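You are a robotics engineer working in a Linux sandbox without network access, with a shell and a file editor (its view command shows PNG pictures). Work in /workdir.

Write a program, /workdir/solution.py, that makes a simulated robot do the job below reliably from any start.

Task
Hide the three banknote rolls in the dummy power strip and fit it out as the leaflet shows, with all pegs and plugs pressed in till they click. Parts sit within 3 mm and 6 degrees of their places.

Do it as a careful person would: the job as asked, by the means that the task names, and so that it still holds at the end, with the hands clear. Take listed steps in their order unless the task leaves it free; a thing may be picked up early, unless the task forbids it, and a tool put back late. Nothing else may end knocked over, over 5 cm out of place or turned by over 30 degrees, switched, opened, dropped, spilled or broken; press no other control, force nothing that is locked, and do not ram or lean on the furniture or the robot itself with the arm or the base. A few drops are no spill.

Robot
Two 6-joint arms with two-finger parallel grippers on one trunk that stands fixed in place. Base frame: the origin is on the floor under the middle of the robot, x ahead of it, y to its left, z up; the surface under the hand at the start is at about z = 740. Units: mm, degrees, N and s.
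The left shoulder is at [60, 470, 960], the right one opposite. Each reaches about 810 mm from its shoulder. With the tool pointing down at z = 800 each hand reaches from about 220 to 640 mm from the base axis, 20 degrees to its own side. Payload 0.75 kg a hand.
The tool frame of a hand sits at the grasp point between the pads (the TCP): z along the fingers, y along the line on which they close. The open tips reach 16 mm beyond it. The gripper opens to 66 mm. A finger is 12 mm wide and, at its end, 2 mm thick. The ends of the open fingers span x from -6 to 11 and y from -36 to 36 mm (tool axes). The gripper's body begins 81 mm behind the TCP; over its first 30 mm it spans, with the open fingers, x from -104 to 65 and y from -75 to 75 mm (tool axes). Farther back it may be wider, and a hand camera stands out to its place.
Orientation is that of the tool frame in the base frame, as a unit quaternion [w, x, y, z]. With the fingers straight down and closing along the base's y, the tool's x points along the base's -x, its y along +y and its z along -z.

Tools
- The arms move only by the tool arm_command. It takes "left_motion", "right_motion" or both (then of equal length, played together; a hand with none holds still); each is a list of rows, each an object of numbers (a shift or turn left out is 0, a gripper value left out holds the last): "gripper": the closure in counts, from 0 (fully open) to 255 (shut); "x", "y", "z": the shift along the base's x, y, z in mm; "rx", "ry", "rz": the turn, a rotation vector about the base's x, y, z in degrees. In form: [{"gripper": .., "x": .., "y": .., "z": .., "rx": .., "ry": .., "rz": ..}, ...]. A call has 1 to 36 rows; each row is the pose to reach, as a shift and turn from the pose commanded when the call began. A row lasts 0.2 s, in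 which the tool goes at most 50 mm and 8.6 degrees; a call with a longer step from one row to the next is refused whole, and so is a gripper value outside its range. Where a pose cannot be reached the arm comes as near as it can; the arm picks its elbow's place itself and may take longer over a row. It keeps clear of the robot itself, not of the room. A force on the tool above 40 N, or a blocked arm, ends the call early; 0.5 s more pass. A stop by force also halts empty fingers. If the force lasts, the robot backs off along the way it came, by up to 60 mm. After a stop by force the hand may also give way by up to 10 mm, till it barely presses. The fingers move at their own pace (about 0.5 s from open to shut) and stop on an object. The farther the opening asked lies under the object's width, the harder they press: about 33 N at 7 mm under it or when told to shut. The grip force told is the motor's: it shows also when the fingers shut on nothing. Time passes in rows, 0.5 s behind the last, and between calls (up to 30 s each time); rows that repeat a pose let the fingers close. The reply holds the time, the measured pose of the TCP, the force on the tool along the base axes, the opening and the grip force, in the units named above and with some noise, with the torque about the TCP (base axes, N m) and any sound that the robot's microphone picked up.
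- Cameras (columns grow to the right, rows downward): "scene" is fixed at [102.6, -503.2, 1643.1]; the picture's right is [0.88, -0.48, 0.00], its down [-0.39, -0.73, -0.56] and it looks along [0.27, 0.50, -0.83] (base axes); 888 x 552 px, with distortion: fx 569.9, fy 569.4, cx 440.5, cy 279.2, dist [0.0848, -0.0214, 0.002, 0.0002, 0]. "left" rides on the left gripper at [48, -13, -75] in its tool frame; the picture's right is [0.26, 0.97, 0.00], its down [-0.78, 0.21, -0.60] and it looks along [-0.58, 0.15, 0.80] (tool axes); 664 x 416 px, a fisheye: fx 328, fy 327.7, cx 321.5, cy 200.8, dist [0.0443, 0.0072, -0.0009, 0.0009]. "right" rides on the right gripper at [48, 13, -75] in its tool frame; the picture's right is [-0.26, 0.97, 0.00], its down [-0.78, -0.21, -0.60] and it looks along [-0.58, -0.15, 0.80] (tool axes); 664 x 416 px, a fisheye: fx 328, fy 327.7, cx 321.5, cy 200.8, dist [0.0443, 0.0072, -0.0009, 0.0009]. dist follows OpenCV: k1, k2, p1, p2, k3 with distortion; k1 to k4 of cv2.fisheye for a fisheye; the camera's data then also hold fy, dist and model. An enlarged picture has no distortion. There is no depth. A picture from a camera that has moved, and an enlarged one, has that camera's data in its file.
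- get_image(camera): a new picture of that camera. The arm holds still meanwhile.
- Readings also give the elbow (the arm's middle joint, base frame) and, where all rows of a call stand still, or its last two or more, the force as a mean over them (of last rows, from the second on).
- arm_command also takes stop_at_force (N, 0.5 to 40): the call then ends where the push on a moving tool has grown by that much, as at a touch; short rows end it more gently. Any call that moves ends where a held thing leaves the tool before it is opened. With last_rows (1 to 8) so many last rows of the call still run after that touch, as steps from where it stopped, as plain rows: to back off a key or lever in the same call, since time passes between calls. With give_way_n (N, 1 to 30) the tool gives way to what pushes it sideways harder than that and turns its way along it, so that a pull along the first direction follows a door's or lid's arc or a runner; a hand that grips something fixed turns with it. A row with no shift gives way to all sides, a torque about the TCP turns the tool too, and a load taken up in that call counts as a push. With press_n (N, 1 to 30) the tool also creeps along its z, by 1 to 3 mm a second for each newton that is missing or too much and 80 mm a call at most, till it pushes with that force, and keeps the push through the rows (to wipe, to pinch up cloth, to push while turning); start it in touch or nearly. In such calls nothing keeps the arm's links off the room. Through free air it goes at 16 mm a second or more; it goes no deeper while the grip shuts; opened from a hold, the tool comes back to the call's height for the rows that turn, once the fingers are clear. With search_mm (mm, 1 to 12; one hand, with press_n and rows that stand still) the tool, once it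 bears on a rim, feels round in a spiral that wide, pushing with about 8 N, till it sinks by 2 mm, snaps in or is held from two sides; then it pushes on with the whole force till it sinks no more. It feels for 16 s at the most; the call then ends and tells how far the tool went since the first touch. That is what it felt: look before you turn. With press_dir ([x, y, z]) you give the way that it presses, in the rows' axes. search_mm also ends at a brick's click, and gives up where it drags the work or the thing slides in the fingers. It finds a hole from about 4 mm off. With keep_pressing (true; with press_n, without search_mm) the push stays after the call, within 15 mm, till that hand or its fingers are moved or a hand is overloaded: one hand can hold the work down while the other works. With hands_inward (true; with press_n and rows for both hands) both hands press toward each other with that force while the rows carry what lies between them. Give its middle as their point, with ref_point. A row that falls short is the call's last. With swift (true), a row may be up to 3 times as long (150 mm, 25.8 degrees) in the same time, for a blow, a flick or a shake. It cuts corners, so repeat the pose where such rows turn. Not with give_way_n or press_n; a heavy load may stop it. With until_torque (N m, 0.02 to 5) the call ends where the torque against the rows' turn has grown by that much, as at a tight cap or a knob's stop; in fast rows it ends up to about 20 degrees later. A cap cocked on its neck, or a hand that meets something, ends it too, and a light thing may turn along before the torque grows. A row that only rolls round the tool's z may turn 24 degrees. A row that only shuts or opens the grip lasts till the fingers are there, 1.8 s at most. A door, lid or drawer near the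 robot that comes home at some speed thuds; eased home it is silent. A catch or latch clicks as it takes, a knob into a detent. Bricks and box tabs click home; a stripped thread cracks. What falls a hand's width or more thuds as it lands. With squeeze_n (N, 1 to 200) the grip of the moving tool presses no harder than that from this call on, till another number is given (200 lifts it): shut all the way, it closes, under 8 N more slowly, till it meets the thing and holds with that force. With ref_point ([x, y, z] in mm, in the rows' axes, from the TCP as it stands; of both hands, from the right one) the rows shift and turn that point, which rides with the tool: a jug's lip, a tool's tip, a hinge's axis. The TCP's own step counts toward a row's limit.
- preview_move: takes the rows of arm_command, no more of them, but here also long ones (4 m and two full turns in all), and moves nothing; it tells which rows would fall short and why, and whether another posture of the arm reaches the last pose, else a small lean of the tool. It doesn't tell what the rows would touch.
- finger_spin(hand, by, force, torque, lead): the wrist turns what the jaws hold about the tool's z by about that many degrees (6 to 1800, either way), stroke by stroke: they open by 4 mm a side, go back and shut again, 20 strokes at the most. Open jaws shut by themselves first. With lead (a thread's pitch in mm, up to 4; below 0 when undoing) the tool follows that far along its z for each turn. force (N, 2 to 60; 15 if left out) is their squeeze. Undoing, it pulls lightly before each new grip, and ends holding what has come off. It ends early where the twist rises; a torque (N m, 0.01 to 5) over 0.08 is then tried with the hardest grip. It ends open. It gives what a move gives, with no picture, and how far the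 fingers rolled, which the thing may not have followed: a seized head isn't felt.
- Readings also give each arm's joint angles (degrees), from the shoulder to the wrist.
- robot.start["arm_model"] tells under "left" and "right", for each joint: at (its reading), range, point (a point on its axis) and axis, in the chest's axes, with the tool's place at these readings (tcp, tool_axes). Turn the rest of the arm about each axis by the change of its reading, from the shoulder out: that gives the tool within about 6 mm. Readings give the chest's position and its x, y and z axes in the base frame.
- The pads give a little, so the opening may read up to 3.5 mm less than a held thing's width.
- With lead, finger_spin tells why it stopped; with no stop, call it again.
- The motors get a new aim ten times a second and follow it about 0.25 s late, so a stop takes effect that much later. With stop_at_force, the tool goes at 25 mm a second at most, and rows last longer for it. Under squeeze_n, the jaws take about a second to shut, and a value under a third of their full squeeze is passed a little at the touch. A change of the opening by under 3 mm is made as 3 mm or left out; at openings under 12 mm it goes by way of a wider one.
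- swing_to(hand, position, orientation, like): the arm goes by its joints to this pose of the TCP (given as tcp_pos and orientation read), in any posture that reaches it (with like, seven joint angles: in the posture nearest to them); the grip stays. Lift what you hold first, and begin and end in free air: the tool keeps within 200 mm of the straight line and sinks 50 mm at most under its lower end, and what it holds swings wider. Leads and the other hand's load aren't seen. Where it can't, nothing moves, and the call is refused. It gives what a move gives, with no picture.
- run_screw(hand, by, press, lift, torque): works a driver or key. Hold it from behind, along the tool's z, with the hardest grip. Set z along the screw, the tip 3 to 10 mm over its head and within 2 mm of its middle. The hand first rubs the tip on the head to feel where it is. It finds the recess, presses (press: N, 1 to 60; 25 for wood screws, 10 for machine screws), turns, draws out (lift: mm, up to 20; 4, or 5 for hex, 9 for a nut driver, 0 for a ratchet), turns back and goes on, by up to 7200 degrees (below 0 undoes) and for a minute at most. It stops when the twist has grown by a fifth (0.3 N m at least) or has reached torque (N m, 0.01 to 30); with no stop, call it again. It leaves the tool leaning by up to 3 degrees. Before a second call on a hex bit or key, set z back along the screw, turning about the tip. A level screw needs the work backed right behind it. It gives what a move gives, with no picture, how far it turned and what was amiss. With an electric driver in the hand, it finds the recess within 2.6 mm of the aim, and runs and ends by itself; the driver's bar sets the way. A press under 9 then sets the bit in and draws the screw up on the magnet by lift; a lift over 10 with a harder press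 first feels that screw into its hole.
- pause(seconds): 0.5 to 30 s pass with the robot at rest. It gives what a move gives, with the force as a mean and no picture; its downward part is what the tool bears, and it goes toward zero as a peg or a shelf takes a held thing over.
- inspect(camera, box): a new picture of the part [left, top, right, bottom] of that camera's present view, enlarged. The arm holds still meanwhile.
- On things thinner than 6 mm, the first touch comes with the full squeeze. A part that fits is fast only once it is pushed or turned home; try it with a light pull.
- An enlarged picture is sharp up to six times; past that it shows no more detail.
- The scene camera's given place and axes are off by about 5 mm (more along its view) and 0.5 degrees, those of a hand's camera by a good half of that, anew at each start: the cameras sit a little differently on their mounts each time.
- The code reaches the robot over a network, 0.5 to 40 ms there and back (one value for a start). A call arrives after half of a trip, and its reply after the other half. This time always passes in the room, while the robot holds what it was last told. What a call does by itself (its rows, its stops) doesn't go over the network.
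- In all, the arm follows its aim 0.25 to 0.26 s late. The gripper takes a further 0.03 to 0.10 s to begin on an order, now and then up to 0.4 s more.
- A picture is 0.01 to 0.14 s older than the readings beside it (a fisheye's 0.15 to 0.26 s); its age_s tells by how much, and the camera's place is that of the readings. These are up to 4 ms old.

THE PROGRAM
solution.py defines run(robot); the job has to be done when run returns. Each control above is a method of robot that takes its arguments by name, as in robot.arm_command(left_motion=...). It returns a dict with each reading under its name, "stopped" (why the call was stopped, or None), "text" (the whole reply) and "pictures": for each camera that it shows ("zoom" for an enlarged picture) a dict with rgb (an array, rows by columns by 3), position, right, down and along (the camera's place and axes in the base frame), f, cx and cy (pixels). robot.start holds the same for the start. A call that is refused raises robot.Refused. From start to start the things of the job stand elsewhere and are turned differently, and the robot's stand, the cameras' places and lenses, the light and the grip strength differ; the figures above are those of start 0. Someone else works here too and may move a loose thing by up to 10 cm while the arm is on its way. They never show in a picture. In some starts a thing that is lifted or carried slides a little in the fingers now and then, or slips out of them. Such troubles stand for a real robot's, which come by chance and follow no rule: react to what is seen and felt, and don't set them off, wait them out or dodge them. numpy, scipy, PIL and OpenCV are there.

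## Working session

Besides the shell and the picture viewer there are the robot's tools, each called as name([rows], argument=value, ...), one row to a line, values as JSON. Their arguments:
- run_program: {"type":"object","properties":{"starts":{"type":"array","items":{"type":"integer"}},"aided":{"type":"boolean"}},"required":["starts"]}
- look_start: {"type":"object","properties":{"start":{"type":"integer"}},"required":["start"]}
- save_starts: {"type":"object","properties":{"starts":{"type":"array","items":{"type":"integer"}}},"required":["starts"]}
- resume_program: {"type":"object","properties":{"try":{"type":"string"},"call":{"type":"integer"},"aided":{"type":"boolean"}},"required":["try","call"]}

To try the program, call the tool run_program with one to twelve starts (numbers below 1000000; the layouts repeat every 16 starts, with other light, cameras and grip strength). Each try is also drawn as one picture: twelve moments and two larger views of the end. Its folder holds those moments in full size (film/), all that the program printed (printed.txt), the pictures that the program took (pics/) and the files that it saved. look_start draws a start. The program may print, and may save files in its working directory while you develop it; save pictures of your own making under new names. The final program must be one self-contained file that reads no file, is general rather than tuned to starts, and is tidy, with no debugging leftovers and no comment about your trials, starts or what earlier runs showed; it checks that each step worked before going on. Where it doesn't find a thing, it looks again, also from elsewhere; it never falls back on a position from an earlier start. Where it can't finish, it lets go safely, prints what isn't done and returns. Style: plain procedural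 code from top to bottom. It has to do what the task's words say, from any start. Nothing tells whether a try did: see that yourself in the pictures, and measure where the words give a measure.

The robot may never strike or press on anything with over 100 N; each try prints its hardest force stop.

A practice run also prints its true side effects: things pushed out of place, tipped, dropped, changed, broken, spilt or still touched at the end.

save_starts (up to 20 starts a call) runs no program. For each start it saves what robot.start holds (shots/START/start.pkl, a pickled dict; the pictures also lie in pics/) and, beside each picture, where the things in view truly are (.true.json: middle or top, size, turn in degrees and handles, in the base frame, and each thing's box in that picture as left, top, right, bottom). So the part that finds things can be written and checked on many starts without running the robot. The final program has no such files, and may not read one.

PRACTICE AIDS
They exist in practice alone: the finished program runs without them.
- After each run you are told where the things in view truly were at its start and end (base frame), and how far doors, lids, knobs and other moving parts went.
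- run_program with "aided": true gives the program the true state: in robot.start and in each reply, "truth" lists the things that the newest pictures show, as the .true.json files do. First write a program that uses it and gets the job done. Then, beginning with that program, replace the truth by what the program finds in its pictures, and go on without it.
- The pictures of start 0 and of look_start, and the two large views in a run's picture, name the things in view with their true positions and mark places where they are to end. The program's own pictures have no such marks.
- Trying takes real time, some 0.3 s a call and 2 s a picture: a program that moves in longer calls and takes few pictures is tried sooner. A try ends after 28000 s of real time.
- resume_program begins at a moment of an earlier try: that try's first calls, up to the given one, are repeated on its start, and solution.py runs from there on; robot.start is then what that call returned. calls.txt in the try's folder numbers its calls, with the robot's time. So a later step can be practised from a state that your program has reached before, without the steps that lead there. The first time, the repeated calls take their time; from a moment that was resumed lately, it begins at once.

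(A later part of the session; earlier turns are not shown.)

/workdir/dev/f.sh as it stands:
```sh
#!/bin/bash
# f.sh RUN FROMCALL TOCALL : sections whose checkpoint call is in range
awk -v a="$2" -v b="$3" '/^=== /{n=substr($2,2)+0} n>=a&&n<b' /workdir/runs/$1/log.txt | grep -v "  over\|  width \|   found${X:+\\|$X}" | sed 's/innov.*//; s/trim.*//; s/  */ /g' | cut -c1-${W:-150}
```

resume_program(try="030_start33", call=1710, aided=true)

```text
start 33: the program ran to its end; ended at 3503 s after 93 calls; force stops 0; side effects: none; picture: runs/031_start33/film.png
truly, at the start (base frame, mm): blue banknote roll middle [568.0, 295.0, 759.0], turned 0.0 degrees; blue banknote roll middle [508.0, 295.0, 759.0], turned 0.0 degrees; blue banknote roll middle [448.0, 295.0, 759.0], turned 0.0 degrees; socket deck middle [435.0, 50.0, 756.0], turned -90.0 degrees; switch insert middle [379.0, 258.0, 762.0], turned -140.0 degrees; red socket insert middle [430.0, 447.0, 760.0], turned 122.0 degrees; yellow socket insert middle [526.0, 404.0, 760.0], turned 122.0 degrees; green socket insert middle [324.0, 381.0, 760.0], turned -32.0 degrees; blue socket insert middle [395.0, 375.0, 760.0], turned 81.0 degrees; face frame middle [343.0, 50.0, 754.0], turned -90.0 degrees; locking peg middle [345.0, -233.0, 757.0], turned 116.0 degrees; locking peg middle [412.0, -331.0, 757.0], turned -136.0 degrees; phone charger middle [664.0, -281.0, 753.0], turned -97.0 degrees; mains adaptor middle [506.0, -205.0, 764.0], turned -35.0 degrees; night light middle [589.0, -151.0, 768.0], turned -11.0 degrees; mosquito repeller middle [491.0, -341.0, 768.0], turned -82.0 degrees
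truly, at the end (base frame, mm): socket deck middle [527.0, 49.0, 782.0], turned -90.0 degrees; switch insert middle [527.0, 157.0, 797.0], turned -90.0 degrees; red socket insert middle [527.0, 103.0, 795.0], turned -90.0 degrees; yellow socket insert middle [527.0, 49.0, 795.0], turned -90.0 degrees; green socket insert middle [527.0, -4.0, 795.0], turned -90.0 degrees; blue socket insert middle [527.0, -58.0, 795.0], turned 90.0 degrees; face frame middle [528.0, 50.0, 796.0], turned -90.0 degrees; locking peg middle [527.0, -98.0, 791.0], turned -164.0 degrees; locking peg middle [527.0, 198.0, 792.0], turned 118.0 degrees; phone charger middle [527.0, 104.0, 819.0], turned -90.0 degrees; mains adaptor middle [527.0, 50.0, 822.0], turned 90.0 degrees; night light middle [527.0, -5.0, 819.0], turned -90.0 degrees; mosquito repeller middle [527.0, -59.0, 813.0], turned -90.0 degrees; usb lamp middle [527.0, 104.0, 866.0], turned -90.0 degrees
The rolls are hidden and the power strip is fitted out.
```

```bash
cd /workdir/dev; ./f.sh 031_start33 0 9000 | head -70
```

```text
restored 1710 0.26 0.0
=== #1711 stick clock 3336.0 cpu 2.36
stick 0 3336.0
 close stick 0.85 1.0
 off seat [-171.01 -205.5 -95.06 46.03 -82.46 48.78] 0
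 plan 3.79 8 17 [('right', ([-0.01, -0.09, -1. ]))] [-170.62 -151.73 5.89]
 there stick 0.96 0.88
 there stick 0.96 0.91
 miss 0.42 [([ 0. , 0.38, 0.5 , 0.05, -0.12, 0.15])]
 widths [17.2] 17
 grip right 0.92 0.92 [-0.03 -0.22 -0.08 0.24 -0.65 -0.05] 
 place False 8 0.0 3.23
 grip right 0.88 0.88 [-0.03 -0.07 0.06 0.12 -0.07 0. ] 
 grip right 0.85 0.85 [-0.02 -0.05 0.03 0.06 -0.09 0.01] 
 grip right 0.86 0.86 [-0.01 -0.04 0.04 -0.07 -0.05 0.01] 
stick 1 3390.4
 close stick 0.93 1.0
 off seat [-171.53 -240.5 -93.4 -48.67 -84.29 -47.76] 0
 plan 1.8 8 17 [('left', ([ 0.28, -0.47, -0.84]))] [-171.14 -186.72 7.54]
 there stick 0.9 0.87
 there stick 0.97 0.81
 miss 0.48 [([ 0.47, -0.01, 0.44, -0.25, 0.07, -0.23])]
 widths [17.0] 17
 grip left 0.85 0.85 [ 0.09 0.21 -0.08 0.13 0.36 -0.07] 
 place True 8 0.0 0.94
 grip left 0.74 0.74 [ 0.12 -0.02 0.05 -0.02 0.05 0.11] 
 grip left 0.74 0.74 [ 0.02 0.02 -0.02 0.01 -0.07 -0.02] 
 grip left 0.73 0.73 [ 0.03 0.02 -0.08 -0. -0.09 -0.02] 
 settle 0 [[ 0.17 -0.26 -0.92]] [-0.25 0.16]
 grip left 0.7 0.7 [ 0.09 0. -0.01 -0.01 0.09 -0. ] 
 push 0.0 read [-3.32 1.22 8.77 0.14 -0.06 0.23] off [ 1.9 -0.49 7.82] [-0.35 -0.78 -0.75] 
 push 4.0 read [-4.42 8.37 6.12 -0.14 -0.01 -0.31] off [ 0.67 -0.14 7.21] [-0.08 -0.39 -0.46] 
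 push 8.0 read [-0.15 1.97 11.15 0.08 -0.28 -0.02] off [0.46 0.1 7.27] [-0.05 0.02 -0.04] 
 push 12.0 read [ 6.72 -6. 14.16 0.06 -0.53 -0.04] off [-0.64 1.32 3.66] [-0.1 0.3 0.02] 
 #1790 arm_command None ['heard: snap']
 push 15.0 read [-3.31 8.89 20.3 -0.08 -0.12 -0.2 ] off [0.29 1.61 2.86] [-0.13 0.04 0.09] 
 there stick 0.91 0.87
 off seat [ 0.44 0.52 -0.02 -0.47 -0.04 0.01] 1
 check stick 0.85 0.79
UNDONE [] setbacks 16
=== #1803 end clock 3503.4 cpu 10.16
```

```bash
cd /workdir; cat src/a_geometry.py src/c_vision.py src/d_kinematics.py
```

```text
import itertools
import time

import cv2
import numpy as np
from scipy.spatial import ConvexHull
from scipy.spatial.transform import Rotation

# ---------------------------------------------------------------- frames
# Lengths are in mm and angles in degrees. A pose is a 4 x 4 matrix; a step is a shift and a rotation vector.

EX, EY, EZ = np.eye(3)
RANDOM = np.random.default_rng(1)


def frame(rot=np.eye(3), pos=(0, 0, 0)):
    pose = np.eye(4)
    pose[:3, :3] = rot
    pose[:3, 3] = pos
    return pose


def shift(*pos):
    return frame(pos=np.hstack(pos))


def turn(axis, degrees):
    return frame(cv2.Rodrigues(np.radians(degrees) * np.asarray(axis, float))[0])


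def inverse(pose):
    rot = pose[:3, :3].T
    return frame(rot, -rot @ pose[:3, 3])


def apply(pose, points):
    return np.asarray(points, float) @ pose[:3, :3].T + pose[:3, 3]


def length(vectors):
    return np.sqrt(np.sum(np.square(vectors), -1))


def unit(vectors):
    return vectors / np.maximum(length(vectors), 1e-9)[..., None]


def motion(pivot, step):
    """The rigid motion that turns about the pivot and then shifts."""
    return shift(pivot + step[:3]) @ turn(step[3:], 1) @ shift(-pivot)


def nudged(pose, step):
    return motion(pose[:3, 3], step) @ pose


def step_between(start, end):
    rot = Rotation.from_matrix(end[:3, :3] @ start[:3, :3].T)
    return np.r_[end[:3, 3] - start[:3, 3], rot.as_rotvec(degrees=True)]


def distance(a, b):
    """How far two poses are apart, in mm and in degrees."""
    return length(step_between(a, b).reshape(2, 3))


def spread(*sigmas):
    """A step's covariance from six standard deviations, or from one for its shift and one for its turn."""
    return np.diag(np.repeat(sigmas, 6 // len(sigmas)) ** 2.0)


# ---------------------------------------------------------------- shapes
# A shape has convex solids, which hide and collide, and samples of its edges, of its turned outlines
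# and of its coloured faces, which are compared with pictures. A body is a shape with a pose.

# Mean and spread of log(red / green), log(blue / green) and log(brightness), each less that of the board.
TINTS = {'board': (0, -0.01, -0.05, 0.03, 0.06, 0.35), 'wood': (0.05, -0.22, 0.15, 0.04, 0.09, 0.5),
         'grey': (-0.17, 0.15, 0.42, 0.03, 0.06, 0.28), 'white': (-0.13, 0.08, 0.7, 0.03, 0.08, 0.27),
         'black': (-0.15, 0.14, -0.5, 0.05, 0.07, 0.3), 'red': (0.8, -0.02, -0.15, 0.2, 0.1, 0.3),
         'yellow': (0.05, -0.95, 0.15, 0.07, 0.2, 0.3), 'green': (-0.74, -0.3, -0.1, 0.13, 0.08, 0.3),
         'blue': (-0.6, 0.61, 0, 0.08, 0.09, 0.25), 'note': (-0.39, 0.37, 0.35, 0.09, 0.09, 0.27),
         'pink': (0.22, 0.23, 0.38, 0.06, 0.07, 0.28), 'teal': (-0.82, 0.17, 0.12, 0.17, 0.07, 0.33),
         'purple': (0.18, 0.62, -0.12, 0.06, 0.15, 0.3)}
COLOURS = list(TINTS)
RIM, FOOT, HOLE = (90, 0), (-90, 0), (90, 90)


def new_shape():
    return {'corners': [], 'planes': [], 'edges': [], 'outlines': [], 'faces': []}


def finished(shape):
    sizes = {'corners': (24, 3), 'planes': (14, 4), 'edges': (14,), 'outlines': (7,), 'faces': (8,)}
    return {key: np.array(shape[key], float).reshape((-1,) + size) for key, size in sizes.items()}


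def fractions(span, pitch):
    count = max(1, int(span / pitch + 0.43))
    return (np.arange(count) + 0.5) / count


def grid(*axes):
    return np.array(list(itertools.product(*axes)), float)


def add_solid(shape, corners):
    planes = ConvexHull(corners).equations
    repeated = np.tril(planes[:, :3] @ planes[:, :3].T > 0.99999, -1).any(1)
    shape['corners'].append(np.resize(corners, (24, 3)))
    shape['planes'].append(np.resize(planes[~repeated], (14, 4)))


def add_block(shape, low, high):
    add_solid(shape, grid(*zip(low, high)))


def add_edge(shape, start, end, normal_a, normal_b, radius=0.0, pitch=2.5):
    """A straight edge between two faces, rounded with the radius."""
    start, end = np.array(start, float), np.array(end, float)
    span = length(end - start)
    for t in fractions(span, pitch):
        shape['edges'].append(np.r_[start + t * (end - start), (end - start) / span, normal_a, normal_b, radius, pitch])


def add_patch(shape, low, high, normal, colour, pitch=4.0):
    for point in grid(*[a + (b - a) * fractions(abs(b - a), pitch) for a, b in zip(low, high)]):
        shape['faces'].append(np.r_[point, normal, COLOURS.index(colour), pitch ** 2])


def add_box_edges(shape, low, high, radius=0.0, pitch=2.5, without=None):
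    """A box's edges; `without` is the z side (-1 or 1) whose edges do not show."""
    middle, half, axes = np.add(low, high) / 2, np.subtract(high, low) / 2 - radius, np.eye(3)
    for along, sign_a, sign_b in itertools.product(range(3), (-1, 1), (-1, 1)):
        a, b = sign_a * axes[(along + 1) % 3], sign_b * axes[(along + 2) % 3]
        if a[2] + b[2] != without:
            centre, reach = middle + (a + b) * half, axes[along] * half
            add_edge(shape, centre - reach, centre + reach, a, b, radius, pitch)


def add_box(shape, low, high, colour, radius=0.0, pitch=2.5, without=None):
    add_block(shape, np.add(low, 0.3 * radius), np.subtract(high, 0.3 * radius))
    add_box_edges(shape, low, high, radius, pitch, without)
    middle, half = np.add(low, high) / 2, np.subtract(high, low) / 2
    for normal in np.vstack([np.eye(3), -np.eye(3)]):
        if normal[2] != without:
            centre, reach = middle + normal * half, (1 - np.abs(normal)) * (half - radius / 2)
            add_patch(shape, centre - reach, centre + reach, normal, colour, 2 * pitch)


def add_opening(shape, x, y, half_x, half_y, z, pitch=3.0):
    """The rim of a rectangular pocket in a level face."""
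    for side in (-1, 1):
        add_edge(shape, (x + side * half_x, y - half_y, z), (x + side * half_x, y + half_y, z), EZ, -side * EX, 0, pitch)
        add_edge(shape, (x - half_x, y + side * half_y, z), (x + half_x, y + side * half_y, z), EZ, -side * EY, 0, pitch)


def add_ring(shape, x, y, z, radius, slants=RIM, pitch=2.0, rounding=0.0, weight=1):
    """A level ring where two faces meet, whose normals rise by the slants; in a comparison it counts as often as its weight."""
    for angle in 2 * np.pi * fractions(2 * np.pi * radius, pitch):
        radial = np.array([np.cos(angle), np.sin(angle), 0])
        a, b = (np.cos(slant) * radial + np.sin(slant) * EZ for slant in np.radians(slants))
        centre = (x, y, z) + radius * radial - rounding * (a + b) / (1 + a @ b)
        shape['edges'].append(np.r_[centre, np.cross(EZ, radial), a, b, rounding, weight * pitch])


def add_turned(shape, x, y, profile, colour, pitch=2.0):
    """A surface of revolution about an upright axis, from (z, radius) pairs going upward."""
    for (z0, r0), (z1, r1) in zip(profile, profile[1:]):
        span = np.hypot(z1 - z0, r1 - r0)
        out, up = (z1 - z0) / span, (r0 - r1) / span
        add_solid(shape, np.array([(x + r * np.cos(a), y + r * np.sin(a), z)
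                                   for z, r in ((z0, r0), (z1, r1)) for a in np.arange(12) * np.pi / 6]))
        for t in fractions(span, pitch):
            shape['outlines'].append([x, y, z0 + t * (z1 - z0), r0 + t * (r1 - r0), out, up, pitch])
        for t in fractions(span, 2 * pitch):
            radius = r0 + t * (r1 - r0)
            angles = 2 * np.pi * fractions(max(2 * np.pi * radius, 16 * pitch), 2 * pitch)
            for c, s in zip(np.cos(angles), np.sin(angles)):
                shape['faces'].append([x + radius * c, y + radius * s, z0 + t * (z1 - z0), out * c, out * s, up,
                                       COLOURS.index(colour), 4 * np.pi * radius * pitch / len(angles)])


def solids_of(bodies):
    """The corners and the planes of all solids of the bodies."""
    return (np.concatenate([apply(pose, shape['corners']) for shape, pose in bodies]),
            np.concatenate([shape['planes'] @ inverse(pose) for shape, pose in bodies]))


def hidden(points, eye, bodies):
    """Which points have a solid between them and the eye."""
    corners, planes = solids_of(bodies)
    centres = corners.mean(1)
    radii = length(corners - centres[:, None]).max(1)
    ways = points - eye
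    along = unit(ways) @ (centres - eye).T
    i, j = np.nonzero((length(centres - eye) ** 2 - along ** 2 < radii ** 2) & (along - radii < length(ways)[:, None]))
    slopes = (planes[j, :, :3] @ ways[i, :, None])[..., 0] + 1e-9
    crossings = -(planes @ np.r_[eye, 1])[j] / slopes
    enter, leave = np.where(slopes < 0, crossings, 0).max(1), np.where(slopes > 0, crossings, 1).min(1)
    blocked = np.zeros(len(points), bool)
    blocked[i[np.maximum(enter, 0) < np.minimum(leave, 1)]] = True
    return blocked


# ---------------------------------------------------------------- cameras and edge fitting


def new_view(picture):
    u, _, vt = np.linalg.svd(np.array([picture['right'], picture['down'], picture['along']], float).T)
    return {'pose': frame(u @ vt, picture['position']), 'rgb': np.asarray(picture['rgb'], np.float32),
            'focal': np.array([picture['f'], picture.get('fy', picture['f'])], float),
            'centre': np.array([picture['cx'], picture['cy']], float),
            'model': picture.get('model'), 'dist': picture.get('dist'), 'screens': []}


def distorted(view, xy):
    r2 = xy[..., :1] ** 2 + xy[..., 1:] ** 2
    k = view['dist']
    if view['model'] == 'fisheye':
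        r = np.sqrt(r2) + 1e-9
        t = np.arctan(r)
        return xy * (t / r * np.polyval([k[3], k[2], k[1], k[0], 1], t * t))
    if view['model'] == 'radial':
        r2 = np.minimum(r2, 2.0)
        tangential = 2 * xy[..., :1] * xy[..., 1:] * [k[2], k[3]] + (r2 + 2 * xy ** 2) * [k[3], k[2]]
        return xy * np.polyval([k[4], k[1], k[0], 1], r2) + tangential
    return xy


def project(view, points):
    local = apply(inverse(view['pose']), points)
    return distorted(view, local[..., :2] / np.maximum(local[..., 2:], 1.0)) * view['focal'] + view['centre']


def pixels_per_mm(view, points):
    return view['focal'][0] / length(points - view['pose'][:3, 3])


def in_picture(view, points):
    pixels = project(view, points)
    ahead = unit(points - view['pose'][:3, 3]) @ view['pose'][:3, 2] > 0.45
    return ahead & np.all((pixels > 3) & (pixels < np.array(view['rgb'].shape[1::-1]) - 4), -1)


def sample(image, pixels):
    flat = np.asarray(pixels, np.float32).reshape(-1, 2)
    padded = np.resize(flat, (len(flat) // 2048 + 1, 2048, 2))
    values = cv2.remap(image, padded, None, cv2.INTER_LINEAR, borderMode=cv2.BORDER_REPLICATE)
    return values.reshape((-1,) + image.shape[2:])[:len(flat)].reshape(pixels.shape[:-1] + image.shape[2:])


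def contour(shape, pose, eye):
    """The edge samples that face the eye, as rows of point, outward normal, length and outline flag."""
    eye = apply(inverse(pose), eye)
    edges = shape['edges']
    sight = unit(eye - edges[:, :3])
    face_a, face_b = np.sum(edges[:, 6:9] * sight, 1), np.sum(edges[:, 9:12] * sight, 1)
    bisector = unit(edges[:, 6:9] + edges[:, 9:12])
    normal = np.cross(edges[:, 3:6], sight)
    seen_length = length(normal)
    normal = unit(normal) * np.where(np.sum(normal * bisector, 1) < 0, -1, 1)[:, None]
    outline = np.minimum(face_a, face_b) <= 0
    facing = (seen_length > 0.25) & np.where(outline, np.maximum(face_a, face_b) > 0.03,
                                             (np.minimum(face_a, face_b) > 0.15) & (edges[:, 12] < 1.6))
    points = edges[:, :3] + edges[:, 12:13] * np.where(outline[:, None], normal, bisector)
    rows = [np.c_[points, normal, seen_length * edges[:, 13], outline][facing]]
    turned = shape['outlines']
    sight = eye - turned[:, :3]
    cosine = (turned[:, 3] - turned[:, 5] * sight[:, 2] / turned[:, 4]) / (length(sight[:, :2]) + 1e-6)
    for side in (-1, 1) if len(turned) else ():
        angle = np.arctan2(sight[:, 1], sight[:, 0]) + side * np.arccos(cosine.clip(-1, 1))
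        radial = np.c_[np.cos(angle), np.sin(angle), 0 * angle]
        rows.append(np.c_[turned[:, :3] + turned[:, 3:4] * radial, turned[:, 4:5] * radial + turned[:, 5:6] * EZ,
                          turned[:, 6] * length(unit(sight)[:, :2]), np.ones(len(turned))][np.abs(cosine) < 0.98])
    return moved_samples(pose, np.vstack(rows))


def moved_samples(pose, rows):
    return np.c_[apply(pose, rows[:, :3]), rows[:, 3:6] @ pose[:3, :3].T, rows[:, 6:]]


def visible_edges(view, bodies, screens):
    eye = view['pose'][:3, 3]
    edges = np.vstack([contour(shape, pose, eye) for shape, pose in bodies])
    edges = edges[in_picture(view, edges[:, :3])]
    lifted = edges[:, :3] + 0.5 * edges[:, 3:6] * edges[:, 7:8] + unit(eye - edges[:, :3])
    return edges[~hidden(lifted, eye, bodies + screens + view['screens'])]


def visible_faces(view, bodies, screens):
    """The face samples in view, as rows of point, normal, colour and area seen."""
    eye = view['pose'][:3, 3]
    faces = np.vstack([moved_samples(pose, shape['faces']) for shape, pose in bodies])
    sight = unit(eye - faces[:, :3])
    facing = np.sum(sight * faces[:, 3:6], 1)
    faces[:, 7] *= facing
    keep = (facing > 0.12) & in_picture(view, faces[:, :3])
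    return faces[keep][~hidden((faces[:, :3] + 1.5 * sight)[keep], eye, bodies + screens + view['screens'])]


def edge_pixels(view, edges):
    """Where the edge samples fall in the picture, and the direction across them there."""
    pixels = project(view, edges[:, :3])
    return pixels, unit(project(view, edges[:, :3] + 0.1 * edges[:, 3:6]) - pixels)


def find_edges(view, pixels, across, reach):
    """For each sample, the offset (pixels, across the edge) of the best step in the picture, and its weight."""
    stride = max(0.7, reach / 10)
    offsets = stride * np.arange(-int(reach / stride) - 3, int(reach / stride) + 4)
    line = pixels[:, None] + offsets[:, None] * across[:, None]
    along = across[:, None, ::-1] * [1, -1]
    profile = sum(sample(view['rgb'], line + t * along) for t in (-1.8, -0.6, 0.6, 1.8)) / 4
    change = length(profile[:, 3:] + profile[:, 2:-1] - profile[:, 1:-2] - profile[:, :-3]) / 2
    contrast = change / (profile.mean((1, 2))[:, None] + 16)
    offsets = (offsets[1:-2] + offsets[2:-1]) / 2
    peaks = (change[:, 1:-1] >= change[:, :-2]) & (change[:, 1:-1] > change[:, 2:])
    merit = peaks * np.tanh(contrast[:, 1:-1] / 0.4) * np.exp(-(offsets[1:-1] / reach) ** 2)
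    best, rows = np.argmax(merit, 1) + 1, np.arange(len(pixels))
    before, peak, after = (change[rows, best + d] for d in (-1, 0, 1))
    between = np.clip(0.5 * (before - after) / np.minimum(before - 2 * peak + after, -1e-6), -1, 1)
    weight = np.clip((contrast[rows, best] - 0.04) / 0.2, 0, 1) * (merit[rows, best - 1] > 0)
    return offsets[best] + stride * between, weight


def pixel_slopes(view, points, pivot):
    """Pixel motion of the points per mm of shift and per degree of turn about the pivot."""
    per_mm = np.moveaxis(project(view, points + 0.01 * np.eye(3)[:, None]) - project(view, points), 0, -1) / 0.01
    return np.concatenate([per_mm, np.radians(np.cross((points - pivot)[:, None], per_mm))], -1)


def edge_distances(view):
    """For eight directions, each pixel's distance from the nearest edge that runs that way."""
    if 'distances' not in view:
        smooth = cv2.GaussianBlur(np.log(view['rgb'] + 16), (0, 0), 0.9)
        dx, dy = cv2.Sobel(smooth, -1, 1, 0), cv2.Sobel(smooth, -1, 0, 1)
        xx, yy, xy = np.sum(dx * dx, 2), np.sum(dy * dy, 2), np.sum(dx * dy, 2)
        angle, strength = 0.5 * np.arctan2(2 * xy, xx - yy), 500 * np.sqrt(xx + yy)
        ridge = cv2.Canny((strength * np.cos(angle)).astype(np.int16), (strength * np.sin(angle)).astype(np.int16),
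                          110, 220, L2gradient=True) > 0
        view['distances'] = np.stack([
            cv2.distanceTransform((~(ridge & (np.abs(np.cos(angle - k * np.pi / 8)) > 0.93))).astype(np.uint8),
                                  cv2.DIST_L2, 3) for k in range(8)]).clip(0, 200)
    return view['distances']


def cells(image, pixels):
    """Row and column indices of the pixels, kept inside the image."""
    column, row = np.moveaxis(np.rint(pixels).astype(np.int32), -1, 0)
    return row.clip(0, image.shape[0] - 1), column.clip(0, image.shape[1] - 1)


def on_edges(view, pixels, across, blur):
    """How well (0 to 1) each pixel lies on an edge of its own direction."""
    bins = np.round(np.arctan2(across[:, 1], across[:, 0]) * 8 / np.pi).astype(int) % 8
    return 1 / (1 + (edge_distances(view)[(bins,) + cells(view['rgb'], pixels)] / blur) ** 2)


def thinned(rows, count):
    return rows[np.unique(np.linspace(0, len(rows) - 1, count).astype(int))] if len(rows) > count else rows


def search_step(sights, pivot, covariance):
    """The step, within the covariance, that lays the edge samples of each (view, edges) on its picture's edges."""
    sights = [(view, thinned(edges, 240)) for view, edges in sights]
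    root = np.linalg.cholesky(covariance + 1e-9 * np.eye(6))
    scales = [np.median(length(length(pixel_slopes(view, edges[:, :3], pivot) @ root))) for view, edges in sights]
    if max(scales) < 2.5:
        return np.zeros(6)
    count = int(np.clip(60 * max(scales), 300, 2500))
    tries, scatter = np.vstack([np.zeros(6), 1.2 * RANDOM.normal(size=(count, 6))]), 0.5
    while True:
        steps = tries @ root.T
        rots = np.swapaxes(Rotation.from_rotvec(steps[:, 3:], degrees=True).as_matrix(), 1, 2)
        score = -0.003 * np.sum(tries ** 2, 1)
        for (view, edges), scale in zip(sights, scales):
            pixels = project(view, (edges[:, :3] - pivot) @ rots + (pivot + steps[:, None, :3]))
            agreement = on_edges(view, pixels, edge_pixels(view, edges)[1], max(1.2, 0.5 * scatter * scale))
            score += agreement.sum(1) / sum(len(rows) for _, rows in sights)
        best = np.argsort(-score)[:max(8, int(60 * scatter))]
        if scatter * max(scales) <= 3:
            return steps[best[0]]
        scatter *= 0.62
        parents = tries[best]
        tries = np.vstack([parents, parents[RANDOM.integers(len(parents), size=count // 2)]
                           + scatter * RANDOM.normal(size=(count // 2, 6))])


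def fit(views, bodies, screens, pivot, covariance):
    """Fit the bodies, as one rigid group that may move about the pivot within the covariance, to the views.

    Returns the step, the information that the pictures gave about it, the number of edge samples in view
    and the share of them that matched.
    """
    step, information, matched = np.zeros(6), np.zeros((6, 6)), np.zeros(0)
    firmness = np.linalg.inv(covariance + 1e-9 * np.eye(6))
    for reaches in ((), (5, 3.5), (2.5, 2, 2)):
        move = motion(pivot, step)
        moved = [(shape, move @ pose) for shape, pose in bodies]
        sights = [(view, moved_samples(inverse(move), visible_edges(view, moved, screens))) for view in views]
        sights = [(view, thinned(edges, 1500)) for view, edges in sights if len(edges) > 5]
        if not sights:
            return np.zeros(6), np.zeros((6, 6)), 0, 0.0
        if not reaches:
            step = search_step(sights, pivot, covariance)
        for reach in reaches:
            information, pull, matched = np.zeros((6, 6)), -firmness @ step, []
            for view, edges in sights:
                edges = moved_samples(motion(pivot, step), edges)
                pixels, across = edge_pixels(view, edges)
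                offset, weight = find_edges(view, pixels, across, reach)
                slopes = np.einsum('ni,nij->nj', across, pixel_slopes(view, edges[:, :3], pivot + step[:3]))
                noise = np.hypot(0.5, 0.2 * pixels_per_mm(view, edges[:, :3]))
                matched.extend((np.abs(offset) < 1.8 * noise) & (weight > 0.1))
                weight = weight / (1 + (offset / np.maximum(0.35 * reach, noise)) ** 2) ** 2 / (2 * noise) ** 2
                information += slopes.T @ (slopes * weight[:, None])
                pull += slopes.T @ (offset * weight)
            step = step + np.linalg.solve(information + firmness, pull)
    return step, information, len(matched), np.mean(matched)


# ---------------------------------------------------------------- arm kinematics

HANDS = ('left', 'right')
SIDE = {'left': 1, 'right': -1}
ARM = {}
DOWNWARD = frame(np.diag([-1.0, 1, -1]))


def learn_links(hand, reading):
    model = reading['arm_model'][hand]
    points, angles = np.array(model['point']), model['at']
    upper = points[3] - points[1]
    ARM[hand] = {'shoulder': points[1] + np.round(reading['chest position']),
                 'upper': length(upper), 'fore': length(points[5] - points[3]),
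                 'tool': length(model['tcp'] - points[5]),
                 'crook': np.degrees(np.arctan2(np.hypot(*upper[:2]), upper[2])) - angles[1]}


def spin(axis, degrees):
    """Rotation matrices about a coordinate axis (0, 1 or 2) for an array of angles."""
    c, s = np.cos(np.radians(degrees)), np.sin(np.radians(degrees))
    i, j = (axis + 1) % 3, (axis + 2) % 3
    rot = np.zeros(np.shape(degrees) + (3, 3))
    rot[..., axis, axis], rot[..., i, i], rot[..., j, j], rot[..., j, i], rot[..., i, j] = 1, c, c, s, -s
    return rot


def chain(hand, q):
    """Tool pose, joint axes and a point on each axis, for the joint angles q."""
    arm, side = ARM[hand], SIDE[hand]
    waist = spin(2, -side * q[0])
    elbow = arm['shoulder'] + arm['upper'] * (waist @ spin(1, q[1] + arm['crook']))[:, 2]
    fore = waist @ spin(1, q[1] + q[2] - 90)
    wrist = elbow + arm['fore'] * fore[:, 0]
    rolled = fore @ spin(0, -side * q[3])
    tool = rolled @ spin(1, q[4]) @ spin(0, -side * q[5]) @ spin(1, 90)
    axes = [-side * EZ, waist[:, 1], waist[:, 1], -side * fore[:, 0], rolled[:, 1], -side * tool[:, 2]]
    points = [arm['shoulder'], arm['shoulder'], elbow, wrist, wrist, wrist]
    return frame(tool, wrist + arm['tool'] * tool[:, 2]), np.array(axes), np.array(points)


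def forward(hand, q):
    return chain(hand, q)[0]


def jacobian(hand, q, point=None):
    """Shift (mm) of the point and turn (degrees) of the tool per degree of each joint."""
    pose, axes, points = chain(hand, q)
    lever = (pose[:3, 3] if point is None else point) - points
    return np.vstack([np.radians(np.cross(axes, lever)).T, axes.T])


def backward(hand, poses):
    """Joint angles (elbow up, wrist bent downward) for an array of tool poses, and the reach to spare."""
    arm, side = ARM[hand], SIDE[hand]
    wrist = poses[..., :3, 3] - arm['tool'] * poses[..., :3, 2] - arm['shoulder']
    level, span = np.hypot(wrist[..., 0], wrist[..., 1]), length(wrist)
    a, b = arm['upper'], arm['fore']
    bend = np.degrees(np.arccos(np.clip((span ** 2 - a * a - b * b) / (2 * a * b), -1, 1)))
    lift = np.degrees(np.arccos(np.clip((span ** 2 + a * a - b * b) / (2 * a * span), -1, 1)))
    azimuth = np.degrees(np.arctan2(wrist[..., 1], wrist[..., 0]))
    shoulder = np.degrees(np.arctan2(level, wrist[..., 2])) - lift - arm['crook']
    elbow = bend + arm['crook']
    fore = spin(2, azimuth) @ spin(1, shoulder + elbow - 90)
    rest = np.swapaxes(fore, -1, -2) @ poses[..., :3, :3] @ spin(1, -90)
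    pitch = np.degrees(np.arccos(np.clip(rest[..., 0, 0], -1, 1)))
    roll_a = np.degrees(np.arctan2(rest[..., 1, 0], -rest[..., 2, 0]))
    roll_b = np.degrees(np.arctan2(rest[..., 0, 1], rest[..., 0, 2]))
    return np.stack([-side * azimuth, shoulder, elbow, -side * roll_a, pitch, -side * roll_b], -1), a + b - span


def read_pose(hand, reading):
    w, x, y, z = reading[hand + '_orientation']
    return frame(Rotation.from_quat([x, y, z, w]).as_matrix(), reading[hand + '_tcp_pos'])


def read_joints(hand, reading):
    """The joint readings, sharpened with the finer reading of the tool's place."""
    q = np.delete(reading[hand + '_joint angles'], 2)
    weights = np.array([0.5, 0.5, 0.5, 1, 1, 1])
    slope = jacobian(hand, q) * weights[:, None]
    miss = step_between(forward(hand, q), read_pose(hand, reading)) * weights
    return q + np.linalg.solve(slope.T @ slope + np.eye(6), slope.T @ miss)
```

```bash
cd /workdir; cat src/e_arms.py src/f_look.py
```

```text
# ---------------------------------------------------------------- where the hands truly are
# The readings err by the stand's place, by joint offsets, by the joints' flex under gravity and by a small
# local rest. A Kalman filter learns these errors from every picture of a hand's camera.

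ROBOT = {}
PLACE, OFFSETS, FLEX, LOCAL = (slice(k, k + 6) for k in range(0, 24, 6))
ERROR_MEANS = np.r_[np.zeros(12), 0, -0.3, 0.5, 1.7, 1.7, 0, np.zeros(6)]
ERROR_SIGMAS = np.r_[8, 7, 7, 0.3, 0.3, 0.5, 0.9, 0.9, 0.8, 2.3, 1.4, 2.5, 0, 0.7, 0.7, 0.8, 1, 0, 0.9, 0.9, 0.9, 0.25, 0.25, 0.25]


def levers(hand, q):
    """The lever of the hand's weight about each joint, as a share of a link's length."""
    pose, axes, points = chain(hand, q)
    return -np.cross(axes, apply(pose, (0, 0, -110)) - points)[:, 2] / 300


def stand_pose(hand):
    return motion(np.zeros(3), ARM[hand]['error'][PLACE]) @ ROBOT['stand']


def bent(hand, q):
    error = ARM[hand]['error']
    return q + error[OFFSETS] + error[FLEX] * levers(hand, q)


def tool_pose(hand, q=None):
    """The true pose of the tool in the board's frame, for the joint readings q or else the present ones."""
    q = ARM[hand]['joints'] if q is None else q
    return nudged(stand_pose(hand) @ forward(hand, bent(hand, q)), ARM[hand]['error'][LOCAL])


def joints_for(hand, pose):
    true = backward(hand, inverse(stand_pose(hand)) @ nudged(pose, -ARM[hand]['error'][LOCAL]))[0]
    q = true
    for _ in range(3):
        q = q + true - bent(hand, q)
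    return q


def carried(lever):
    """How a step about one point reads about another point, which lies the lever away from it."""
    return np.block([[np.eye(3), np.radians(np.cross(np.eye(3), lever)).T], [np.zeros((3, 3)), np.eye(3)]])


def error_slopes(hand, point):
    """The tool's step about the point per unit of each error."""
    q = ARM[hand]['joints']
    joints = jacobian(hand, bent(hand, q), apply(inverse(stand_pose(hand)), point))
    return np.hstack([carried(point), joints, joints * levers(hand, q), carried(point - tool_pose(hand)[:3, 3])])


def add_doubt(hand, which, mm, degrees):
    ARM[hand]['doubt'][which, which] += spread(mm, degrees)


def take_readings(reply):
    ROBOT['clock'] = reply['clock']
    for hand in HANDS:
        arm, q = ARM[hand], read_joints(hand, reply)
        keep = np.ones(24)
        keep[LOCAL] = np.exp(-length(q - arm['joints']) / 40)
        arm['error'] = arm['error'] * keep
        arm['doubt'] = arm['doubt'] * np.outer(keep, keep) + np.diag((1 - keep ** 2) * ERROR_SIGMAS ** 2)
        arm['joints'], arm['width'] = q, reply[hand + '_grip_width']
        arm['wrench'] = np.r_[reply.get(hand + '_mean force', reply[hand + '_ft_force']), 1000 * np.array(reply[hand + '_moment'])]


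def learn_arms(start):
    for hand in HANDS:
        learn_links(hand, start)
        q = read_joints(hand, start)
        ARM[hand].update(joints=q, aim=q + sag(hand, q), error=ERROR_MEANS, doubt=np.diag(ERROR_SIGMAS ** 2), load=None,
                         camera=inverse(forward(hand, q)) @ new_view(start['pictures'][hand])['pose'],
                         width=start[hand + '_grip_width'])


def gripper_bodies(pose, width):
    return [(PALM, pose)] + [(FINGERS[side], pose @ shift(0, side * width / 2, 0)) for side in (-1, 1)]


def link_bodies(hand, q):
    _, axes, points = chain(hand, bent(hand, q))
    bodies = [(LENS, tool_pose(hand, q))]
    for start, end in ((points[1], points[2]), (points[2], points[3])):
        along = unit(end - start)
        bodies.append((LINK, stand_pose(hand) @ frame(np.c_[along, axes[1], np.cross(along, axes[1])], start)))
    return bodies


def robot_bodies(camera):
    """What of the robot can stand in the way of that camera."""
    bodies = [(STAND, ROBOT['stand'])]
    for hand in HANDS:
        bodies += gripper_bodies(tool_pose(hand), ARM[hand]['width'])[camera == hand:]
        bodies += link_bodies(hand, ARM[hand]['joints']) if camera != hand else []
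    return bodies


# ---------------------------------------------------------------- moving the arms
# A joint stays put until its aim leads it by more than its friction, so each aim is set that much ahead.

FRICTION = np.array([0.18, 0.17, 0.38, 0.15, 0.27, 0.21])
LOAD_FRICTION = np.array([0, 0.63, 0.13, 0, 0, 0])
CREEP = np.array([0.1, 0.02, 0.15, 0.04, 0.12, 0.1])
SAG = np.array([0, -0.75, -0.3, 0, 0, 0])
ROW_KEYS = ('x', 'y', 'z', 'rx', 'ry', 'rz')


class Setback(Exception):
    """A step did not work out, so the hands back off and it is taken up anew."""


def call(control, **arguments):
    """Use a control of the robot, take its readings and count the clicks that it heard."""
    try:
        reply = getattr(ROBOT['api'], control)(**arguments)
    except ROBOT['api'].Refused as refusal:
        raise Setback(str(refusal))
    heard = ' '.join(line for line in reply['text'].splitlines() if line.startswith('heard'))
    ROBOT['clicks'] += 'snap' in heard or 'click' in heard
    if control == 'arm_command':
        take_readings(reply)
    return reply


def sag(hand, q):
    return SAG * levers(hand, q)


def play(hand, q=None):
    """By how much each joint's aim may differ from it before it moves."""
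    return FRICTION + LOAD_FRICTION * np.abs(levers(hand, ARM[hand]['joints'] if q is None else q))


def lead(hand):
    """By how much each joint's aim is ahead of it."""
    arm = ARM[hand]
    return arm['aim'] - arm['joints'] - sag(hand, arm['joints'])


def idle_lead(hand):
    return lead(hand).clip(-play(hand), play(hand))


def learn_lead(hand, before, gain):
    """After a move in free air, the joints that turned are at the end of their play and the others within it."""
    turned = ARM[hand]['joints'] - before
    surely = np.clip((np.abs(turned) - CREEP * play(hand)) / 0.3, 0, 1)
    ARM[hand]['aim'] = ARM[hand]['aim'] + gain * (surely * np.sign(turned) * play(hand) * (1 - CREEP)
                                                  + (1 - surely) * idle_lead(hand) - lead(hand))


def closure(width):
    """The gripper's counts for an opening."""
    return int(round(np.interp(width, [0, 5.9, 18.9, 35, 50, 66], [255, 230, 180, 120, 60, 0])))


def command(poses, width=None, **options):
    """Send each hand its list of aims, given as poses in the robot's base frame. Returns why it stopped, or None."""
    for first in range(0, len(next(iter(poses.values()))), 36):
        for hand, path in poses.items():
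            start = forward(hand, ARM[hand]['aim'])
            rows = [dict(zip(ROW_KEYS, step_between(start, pose).round(3).tolist())) for pose in path[first:first + 36]]
            if width is not None:
                rows[0]['gripper'] = closure(width)
            options[hand + '_motion'] = rows
        stopped = call('arm_command', **options)['stopped']
        for hand, path in poses.items():
            ARM[hand]['aim'] = ARM[hand]['joints'] if stopped else backward(hand, path[first:first + 36][-1])[0]
        if stopped and 'left the tool' in stopped:
            raise Setback('it slipped out of the fingers')
        if stopped:
            return stopped
    return None


def follow(paths, width=None, pace=1.0):
    """Take each hand through its joint waypoints, in free air."""
    aims, before = {}, {}
    for hand, path in paths.items():
        q, ahead, aims[hand] = ARM[hand]['joints'], lead(hand).clip(-play(hand), play(hand)) / play(hand), [ARM[hand]['aim']]
        for goal in path:
            ahead = np.where(np.abs(goal - q) > 0.03, np.sign(goal - q), ahead)
            aims[hand] += [p + sag(hand, p) + ahead * play(hand, p) for p in np.linspace(q, goal, 2 + int(length(goal - q) / 8))]
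            q = goal
        before[hand] = np.where((q - ARM[hand]['joints']) * ahead > 1.5, ahead, 0)
    spans = {}
    for hand, path in aims.items():
        poses = [forward(hand, aim) for aim in path]
        spans[hand] = np.cumsum([0] + [1e-6 + max(*distance(a, b) / (40, 7), np.abs(p - q).max() / 7)
                                       for a, b, p, q in zip(poses, poses[1:], path, path[1:])])
    longest = max(span[-1] for span in spans.values()) / pace
    speeds = np.minimum(1, 0.2 * np.minimum(2 * np.arange(1, 4 + int(longest + 1)), np.arange(3 + int(longest + 1), 0, -1)))
    shares = np.r_[np.cumsum(speeds) / speeds.sum(), 1, 1]
    stopped = command({hand: [forward(hand, np.array([np.interp(share * spans[hand][-1], spans[hand], column)
                                                      for column in np.transpose(aims[hand])])) for share in shares]
                       for hand in paths}, width)
    if stopped:
        raise Setback(stopped)
    for hand in paths:
        learn_lead(hand, ARM[hand]['joints'] - before[hand], 1)


def straight(goals, **options):
    """Move each tool on a straight line to its goal."""
    steps = {hand: step_between(tool_pose(hand), goal) for hand, goal in goals.items()}
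    count = 1 + int(max(length(step) for step in steps.values()) / 15)
    follow({hand: [joints_for(hand, nudged(tool_pose(hand), step * k / count)) for k in range(1, count + 1)]
            for hand, step in steps.items()}, **options)


def nudge(goals, spots, free=True):
    """Bring a spot of each tool (in its own frame) to where it is at the goal, by a pure shift of the aim.

    Small turns of the aim are not followed well, so the shift is solved from how the joints take up their play.
    """
    poses, before = {}, {hand: ARM[hand]['joints'] for hand in goals}
    for hand, goal in goals.items():
        q, ahead, spot, slack = before[hand], lead(hand), apply(tool_pose(hand), spots[hand]), play(hand)
        wanted = apply(goal, spots[hand]) - spot
        slopes = jacobian(hand, bent(hand, q), apply(inverse(stand_pose(hand)), spot))[:3]
        turns = np.linalg.inv(jacobian(hand, ARM[hand]['aim']))[:, :3]
        wanted, offsets = wanted * min(1, 15 / (length(wanted) + 1e-6)), np.zeros((1, 3))
        for scatter in (4 + length(wanted) / 2) * 0.62 ** np.arange(12):
            offsets = np.vstack([offsets, offsets[RANDOM.integers(len(offsets), size=400)] + scatter * RANDOM.normal(size=(400, 3))])
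            after = ahead + offsets @ turns.T
            moves = after - (1 - CREEP) * after.clip(-slack, slack)
            costs = length((moves @ slopes.T - wanted) * (1, 1, 0.5)) ** 2 + 0.15 * length(moves * length(slopes.T)) + 0.002 * length(offsets) ** 2 / (1 + length(wanted))
            offsets = offsets[np.argsort(costs)[:10]]
        poses[hand] = [shift(offsets[0]) @ forward(hand, ARM[hand]['aim'])] * 4
    stopped = command(poses)
    for hand in goals if free and not stopped else ():
        learn_lead(hand, before[hand], 0.6)
    return not stopped


def misses(goals, spots):
    return np.array([apply(tool_pose(hand), spots[hand]) - apply(goal, spots[hand]) for hand, goal in goals.items()])


def settle(goals, spots, tolerance, tries=5):
    """Nudge the spots until each is within the tolerance of its goal; a miss in height counts less."""
    for _ in range(tries):
        off = [hand for hand, miss in zip(goals, misses(goals, spots)) if length(miss * (1, 1, 0.35)) > tolerance]
        if not off or not nudge({hand: goals[hand] for hand in off}, spots):
            break
    return length(misses(goals, spots) * (1, 1, 0.35)).max()


def set_width(hands, width, **options):
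    command({hand: [forward(hand, ARM[hand]['aim'])] * 4 for hand in hands}, width, **options)


# ---------------------------------------------------------------- pushing
# Under a push each joint lags behind its aim, and it bends a little more than its reading shows.

STIFFNESS = np.radians([110, 240, 215, 50, 50, 10])
GIVE = np.array([0.03, 0.005, 0.025, 0.42, 0.42, 0.5])
PUSH_STEPS = (4, 4, 4, 3, 3, 2, 2, 2, 2, 0, 2, 2, 0)


def skid(hand):
    """How far (x, y) the tool skids for each mm that its aim goes below what it bears on."""
    slopes = jacobian(hand, ARM[hand]['joints'])[:3]
    compliance = slopes / STIFFNESS @ slopes[2]
    return compliance[:2] / compliance[2]


def relax(hands, spring=0.0):
    """Take back what the aims lead by and the joints will spring back by, so that the hands stop pushing."""
    aims = {hand: ARM[hand]['aim'] - lead(hand) + 0.5 * idle_lead(hand) - spring for hand in hands}
    command({hand: [forward(hand, aim) for aim in np.linspace(ARM[hand]['aim'], aims[hand], 6)[[1, 2, 3, 4, 5, 5]]] for hand in hands})


def bear_down(hand, goal, spot):
    """Push a spot of the tool straight down toward its goal, harder and harder until it clicks. Returns whether it did.

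    The aims make up for the bending, so that the tool keeps its place and its turn. A step without more force rocks it.
    """
    clicks, force, torques, trim = ROBOT['clicks'], 0.0, np.zeros(6), np.zeros(6)
    for step in PUSH_STEPS:
        q = ARM[hand]['joints']
        height = (apply(tool_pose(hand, q - GIVE * torques), spot) - apply(goal, spot))[2]
        say('   push', force, 'read', ARM[hand]['wrench'] * [1, 1, 1, .001, .001, .001], 'off', apply(tool_pose(hand, q - GIVE * torques), spot) - apply(goal, spot), step_between(goal, tool_pose(hand, q - GIVE * torques))[3:], 'trim', trim)
        if ROBOT['clicks'] > clicks or height < -7:
            break
        trim = np.clip(trim + 0.6 * (force > 0) * (joints_for(hand, shift(0, 0, height) @ goal) + GIVE * torques - q), -2, 2)
        force += np.clip((38 - length(ARM[hand]['wrench'][:3])) / 1.3, -1, step)
        torques = -np.degrees(jacobian(hand, q, apply(forward(hand, q), spot))[2]) * force / 1000
        wanted = joints_for(hand, shift(0, 0, height - 1) @ goal) + GIVE * torques
        aim = wanted + trim + sag(hand, q) + torques / STIFFNESS + play(hand) * np.tanh((wanted - q) / 0.12)
        poses = [forward(hand, p) for p in np.linspace(ARM[hand]['aim'], aim, 4)[1:]]
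        rocks = [motion(apply(poses[-1], spot), np.r_[0, 0, 0, 2.5 * np.cos(a), 2.5 * np.sin(a), 0]) @ poses[-1] for a in np.arange(14) / 2]
        if command({hand: poses + rocks * (step == 0) + poses[-1:] * 3}):
            break
    relax([hand], GIVE * torques + 0.5 * idle_lead(hand))
    for side in HANDS:
        add_doubt(side, PLACE, 1, 0.1)
    return ROBOT['clicks'] > clicks


# ---------------------------------------------------------------- looking
# A part is a dict of its shape, its pose (None while it is lost) and the covariance of that pose.

PARTS = {}


def body(part):
    return part['shape'], part['pose']


def placed_parts(*but):
    """The parts that lie somewhere known."""
    but = but + tuple(ARM[hand]['load'] for hand in HANDS)
    return [part for part in PARTS.values() if part['pose'] is not None and not any(part is other for other in but)]


def screens_for(*parts):
    """Everything that may hide these parts."""
    return [BOARD] + [body(other) for other in PARTS.values()
                      if other['pose'] is not None and not any(other is part for part in parts)]


def tempered(information, mm=0.15, degrees=0.1):
    """The information, limited by how true the shapes are."""
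    return information @ np.linalg.inv(np.eye(6) + spread(mm, degrees) @ information)


def roll_doubt(part, pose):
    """The doubt about a round plug's turn about its own axis, which only its pins show."""
    axis = np.r_[0, 0, 0, pose[:3, 2]]
    return part['round'] * 10 ** 2 * np.outer(axis, axis)


def narrowed(covariance, information):
    return covariance @ np.linalg.inv(np.eye(6) + information @ covariance)


def place_view(hand, view):
    view.update(pose=tool_pose(hand) @ ARM[hand]['camera'], screens=robot_bodies(hand), camera=hand)
    if ARM[hand]['load'] is not None:
        ARM[hand]['load']['pose'] = tool_pose(hand) @ ARM[hand]['grip']
    return view


def holders(part):
    return [hand for hand in HANDS if ARM[hand]['load'] is part]


def hand_view(hand):
    return place_view(hand, new_view(call('get_image', camera=hand)['pictures'][hand]))


def hand_doubt(hand, point):
    slopes = error_slopes(hand, point)
    return slopes @ ARM[hand]['doubt'] @ slopes.T


def correct_hand(hand, pivot, step, information, covariance):
    """Take the hand's share of a fitted step; the covariance is that of the hand and the fitted bodies together."""
    arm = ARM[hand]
    gain = arm['doubt'] @ error_slopes(hand, pivot).T
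    weights = np.linalg.solve(covariance + 1e-9 * np.eye(6), step)
    pose = inverse(motion(pivot, hand_doubt(hand, pivot) @ weights)) @ tool_pose(hand)
    arm['error'] = arm['error'] - gain @ weights
    arm['error'][LOCAL] += step_between(tool_pose(hand), pose)
    arm['doubt'] = arm['doubt'] - gain @ information @ np.linalg.inv(np.eye(6) + covariance @ information) @ gain.T


def take_bearings(hand, view, *but):
    """Correct the hand's pose by the board and the seated parts in the view. Returns the share that matched."""
    known = [part for part in placed_parts(*but) if part['seated']]
    bodies, pivot, best = [BOARD] + [body(part) for part in known], tool_pose(hand)[:3, 3], None
    for mm, degrees in ((0, 0), (4, 1)):
        covariance = hand_doubt(hand, pivot) + spread(mm, degrees)
        step, information, count, share = fit([view], bodies, screens_for(*known)[1:], pivot, covariance)
        if best is None or share > best[0] + 0.15:
            best = share, step, information, covariance, mm, degrees
        if share > 0.55 or count < 60:
            break
    share, step, information, covariance, mm, degrees = best
    if share > 0.35 and count > 25:
        add_doubt(hand, LOCAL, mm, degrees)
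        correct_hand(hand, pivot, step, tempered(information), covariance)
        place_view(hand, view)
    return share


def look(hand, *but):
    view = hand_view(hand)
    take_bearings(hand, view, *but)
    view['doubt'] = hand_doubt(hand, apply(view['pose'], (0, 0, 150)))
    return view


def observe(part, view):
    """Sharpen the pose of a lying part, and of the hand whose view it is."""
    hand, pivot = view['camera'], part['pose'][:3, 3]
    doubt = part['doubt'] + spread(0.3, 0.3, 0.1, 0.1, 0.1, 0.5)
    covariance = doubt + hand_doubt(hand, pivot)
    step, information, _, _ = fit([view], [body(part)], screens_for(part), pivot, covariance)
    seen, information = inverse(view['pose']) @ nudged(part['pose'], step), tempered(information, 0.2, 0.3)
    correct_hand(hand, pivot, step, information, covariance)
    part['pose'] = place_view(hand, view)['pose'] @ seen
    part['doubt'] = doubt - doubt @ information @ np.linalg.inv(np.eye(6) + covariance @ information) @ doubt


def calibrate_camera(hand, picture):
    """Find how the camera sits on the hand from pictures of its open fingers, and the rays along which it sees past them."""
    arm, views = ARM[hand], [new_view(picture)]
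    pivot, fingers = arm['camera'][:3, 3], [(finger_lines(arm['width']), frame())]
    for roll in (0, 45, -45):
        follow({hand: [HOME + (0, 0, 0, 0, 0, roll)]})
        views = [dict(view, pose=arm['camera'], screens=[]) for view in views + [hand_view(hand)]]
        step, _, _, share = max((fit(views, fingers, [], pivot, spread(4.5, 0.3)) for _ in range(10)), key=lambda found: found[3])
        say('   camera', hand, share, step)
        if share > 0.9:
            break
    if share > 0.4:
        arm['camera'] = inverse(motion(pivot, step)) @ arm['camera']
    rays = unit(RANDOM.normal(size=(2500, 3)))
    ends = apply(arm['camera'], 250 * rays[:, None] + 15 * grid((-1, 1), (-1, 1), [0])).reshape(-1, 3)
    clear = in_picture(views[0], ends) & ~hidden(ends, pivot, gripper_bodies(frame(), 66)[1:])
    arm['rays'] = rays[clear.reshape(-1, 4).all(1)]


def find_board(picture):
    """Place the robot's base frame and the leaflet in the board's frame by a picture of the scene camera."""
    view, best = new_view(picture), None
    camera, bodies = view['pose'], [BOARD, (PARTS['deck']['shape'], PARTS['deck']['homes'][0])]
    for _ in range(5):
        ROBOT['stand'] = stand = shift(-528, -50, -748)
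        for covariance in (spread(60, 60, 6, 0.6, 0.6, 1.5), spread(2, 0.3)):
            view['pose'] = stand @ camera
            step, _, _, share = fit([view], bodies, [], np.zeros(3), covariance)
            ROBOT['stand'] = stand = inverse(motion(np.zeros(3), step)) @ stand
            view['screens'] = robot_bodies('scene')
        if best is None or share > best[0]:
            best = share, stand, view['screens']
        if share > 0.65:
            break
        view['screens'] = []
    share, stand, view['screens'] = best
    view['pose'] = stand @ camera
    ROBOT['stand'] = motion(view['pose'][:3, 3], np.r_[0, 0, 0, step_between(stand, frame())[3:5], 0]) @ stand
    find_leaflet(view)
    ROBOT.pop('heights', None)
    return share > 0.5


def find_leaflet(view):
    guess, best = shift(135, 10, TABLE) @ turn(EY, 32), (0.0, None)
    for _ in range(4):
        step, _, _, share = fit([view], [(LEAFLET, guess)], [], guess[:3, 3], spread(22, 45, 1.5, 0.3, 2.5, 4))
        best = max(best, (share, nudged(guess, step)), key=lambda pair: pair[0])
        if best[0] > 0.75:
            break
    ROBOT['leaflet'] = best[1] if best[0] > 0.45 else shift(100, 10, TABLE) @ turn(EY, 28)
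```

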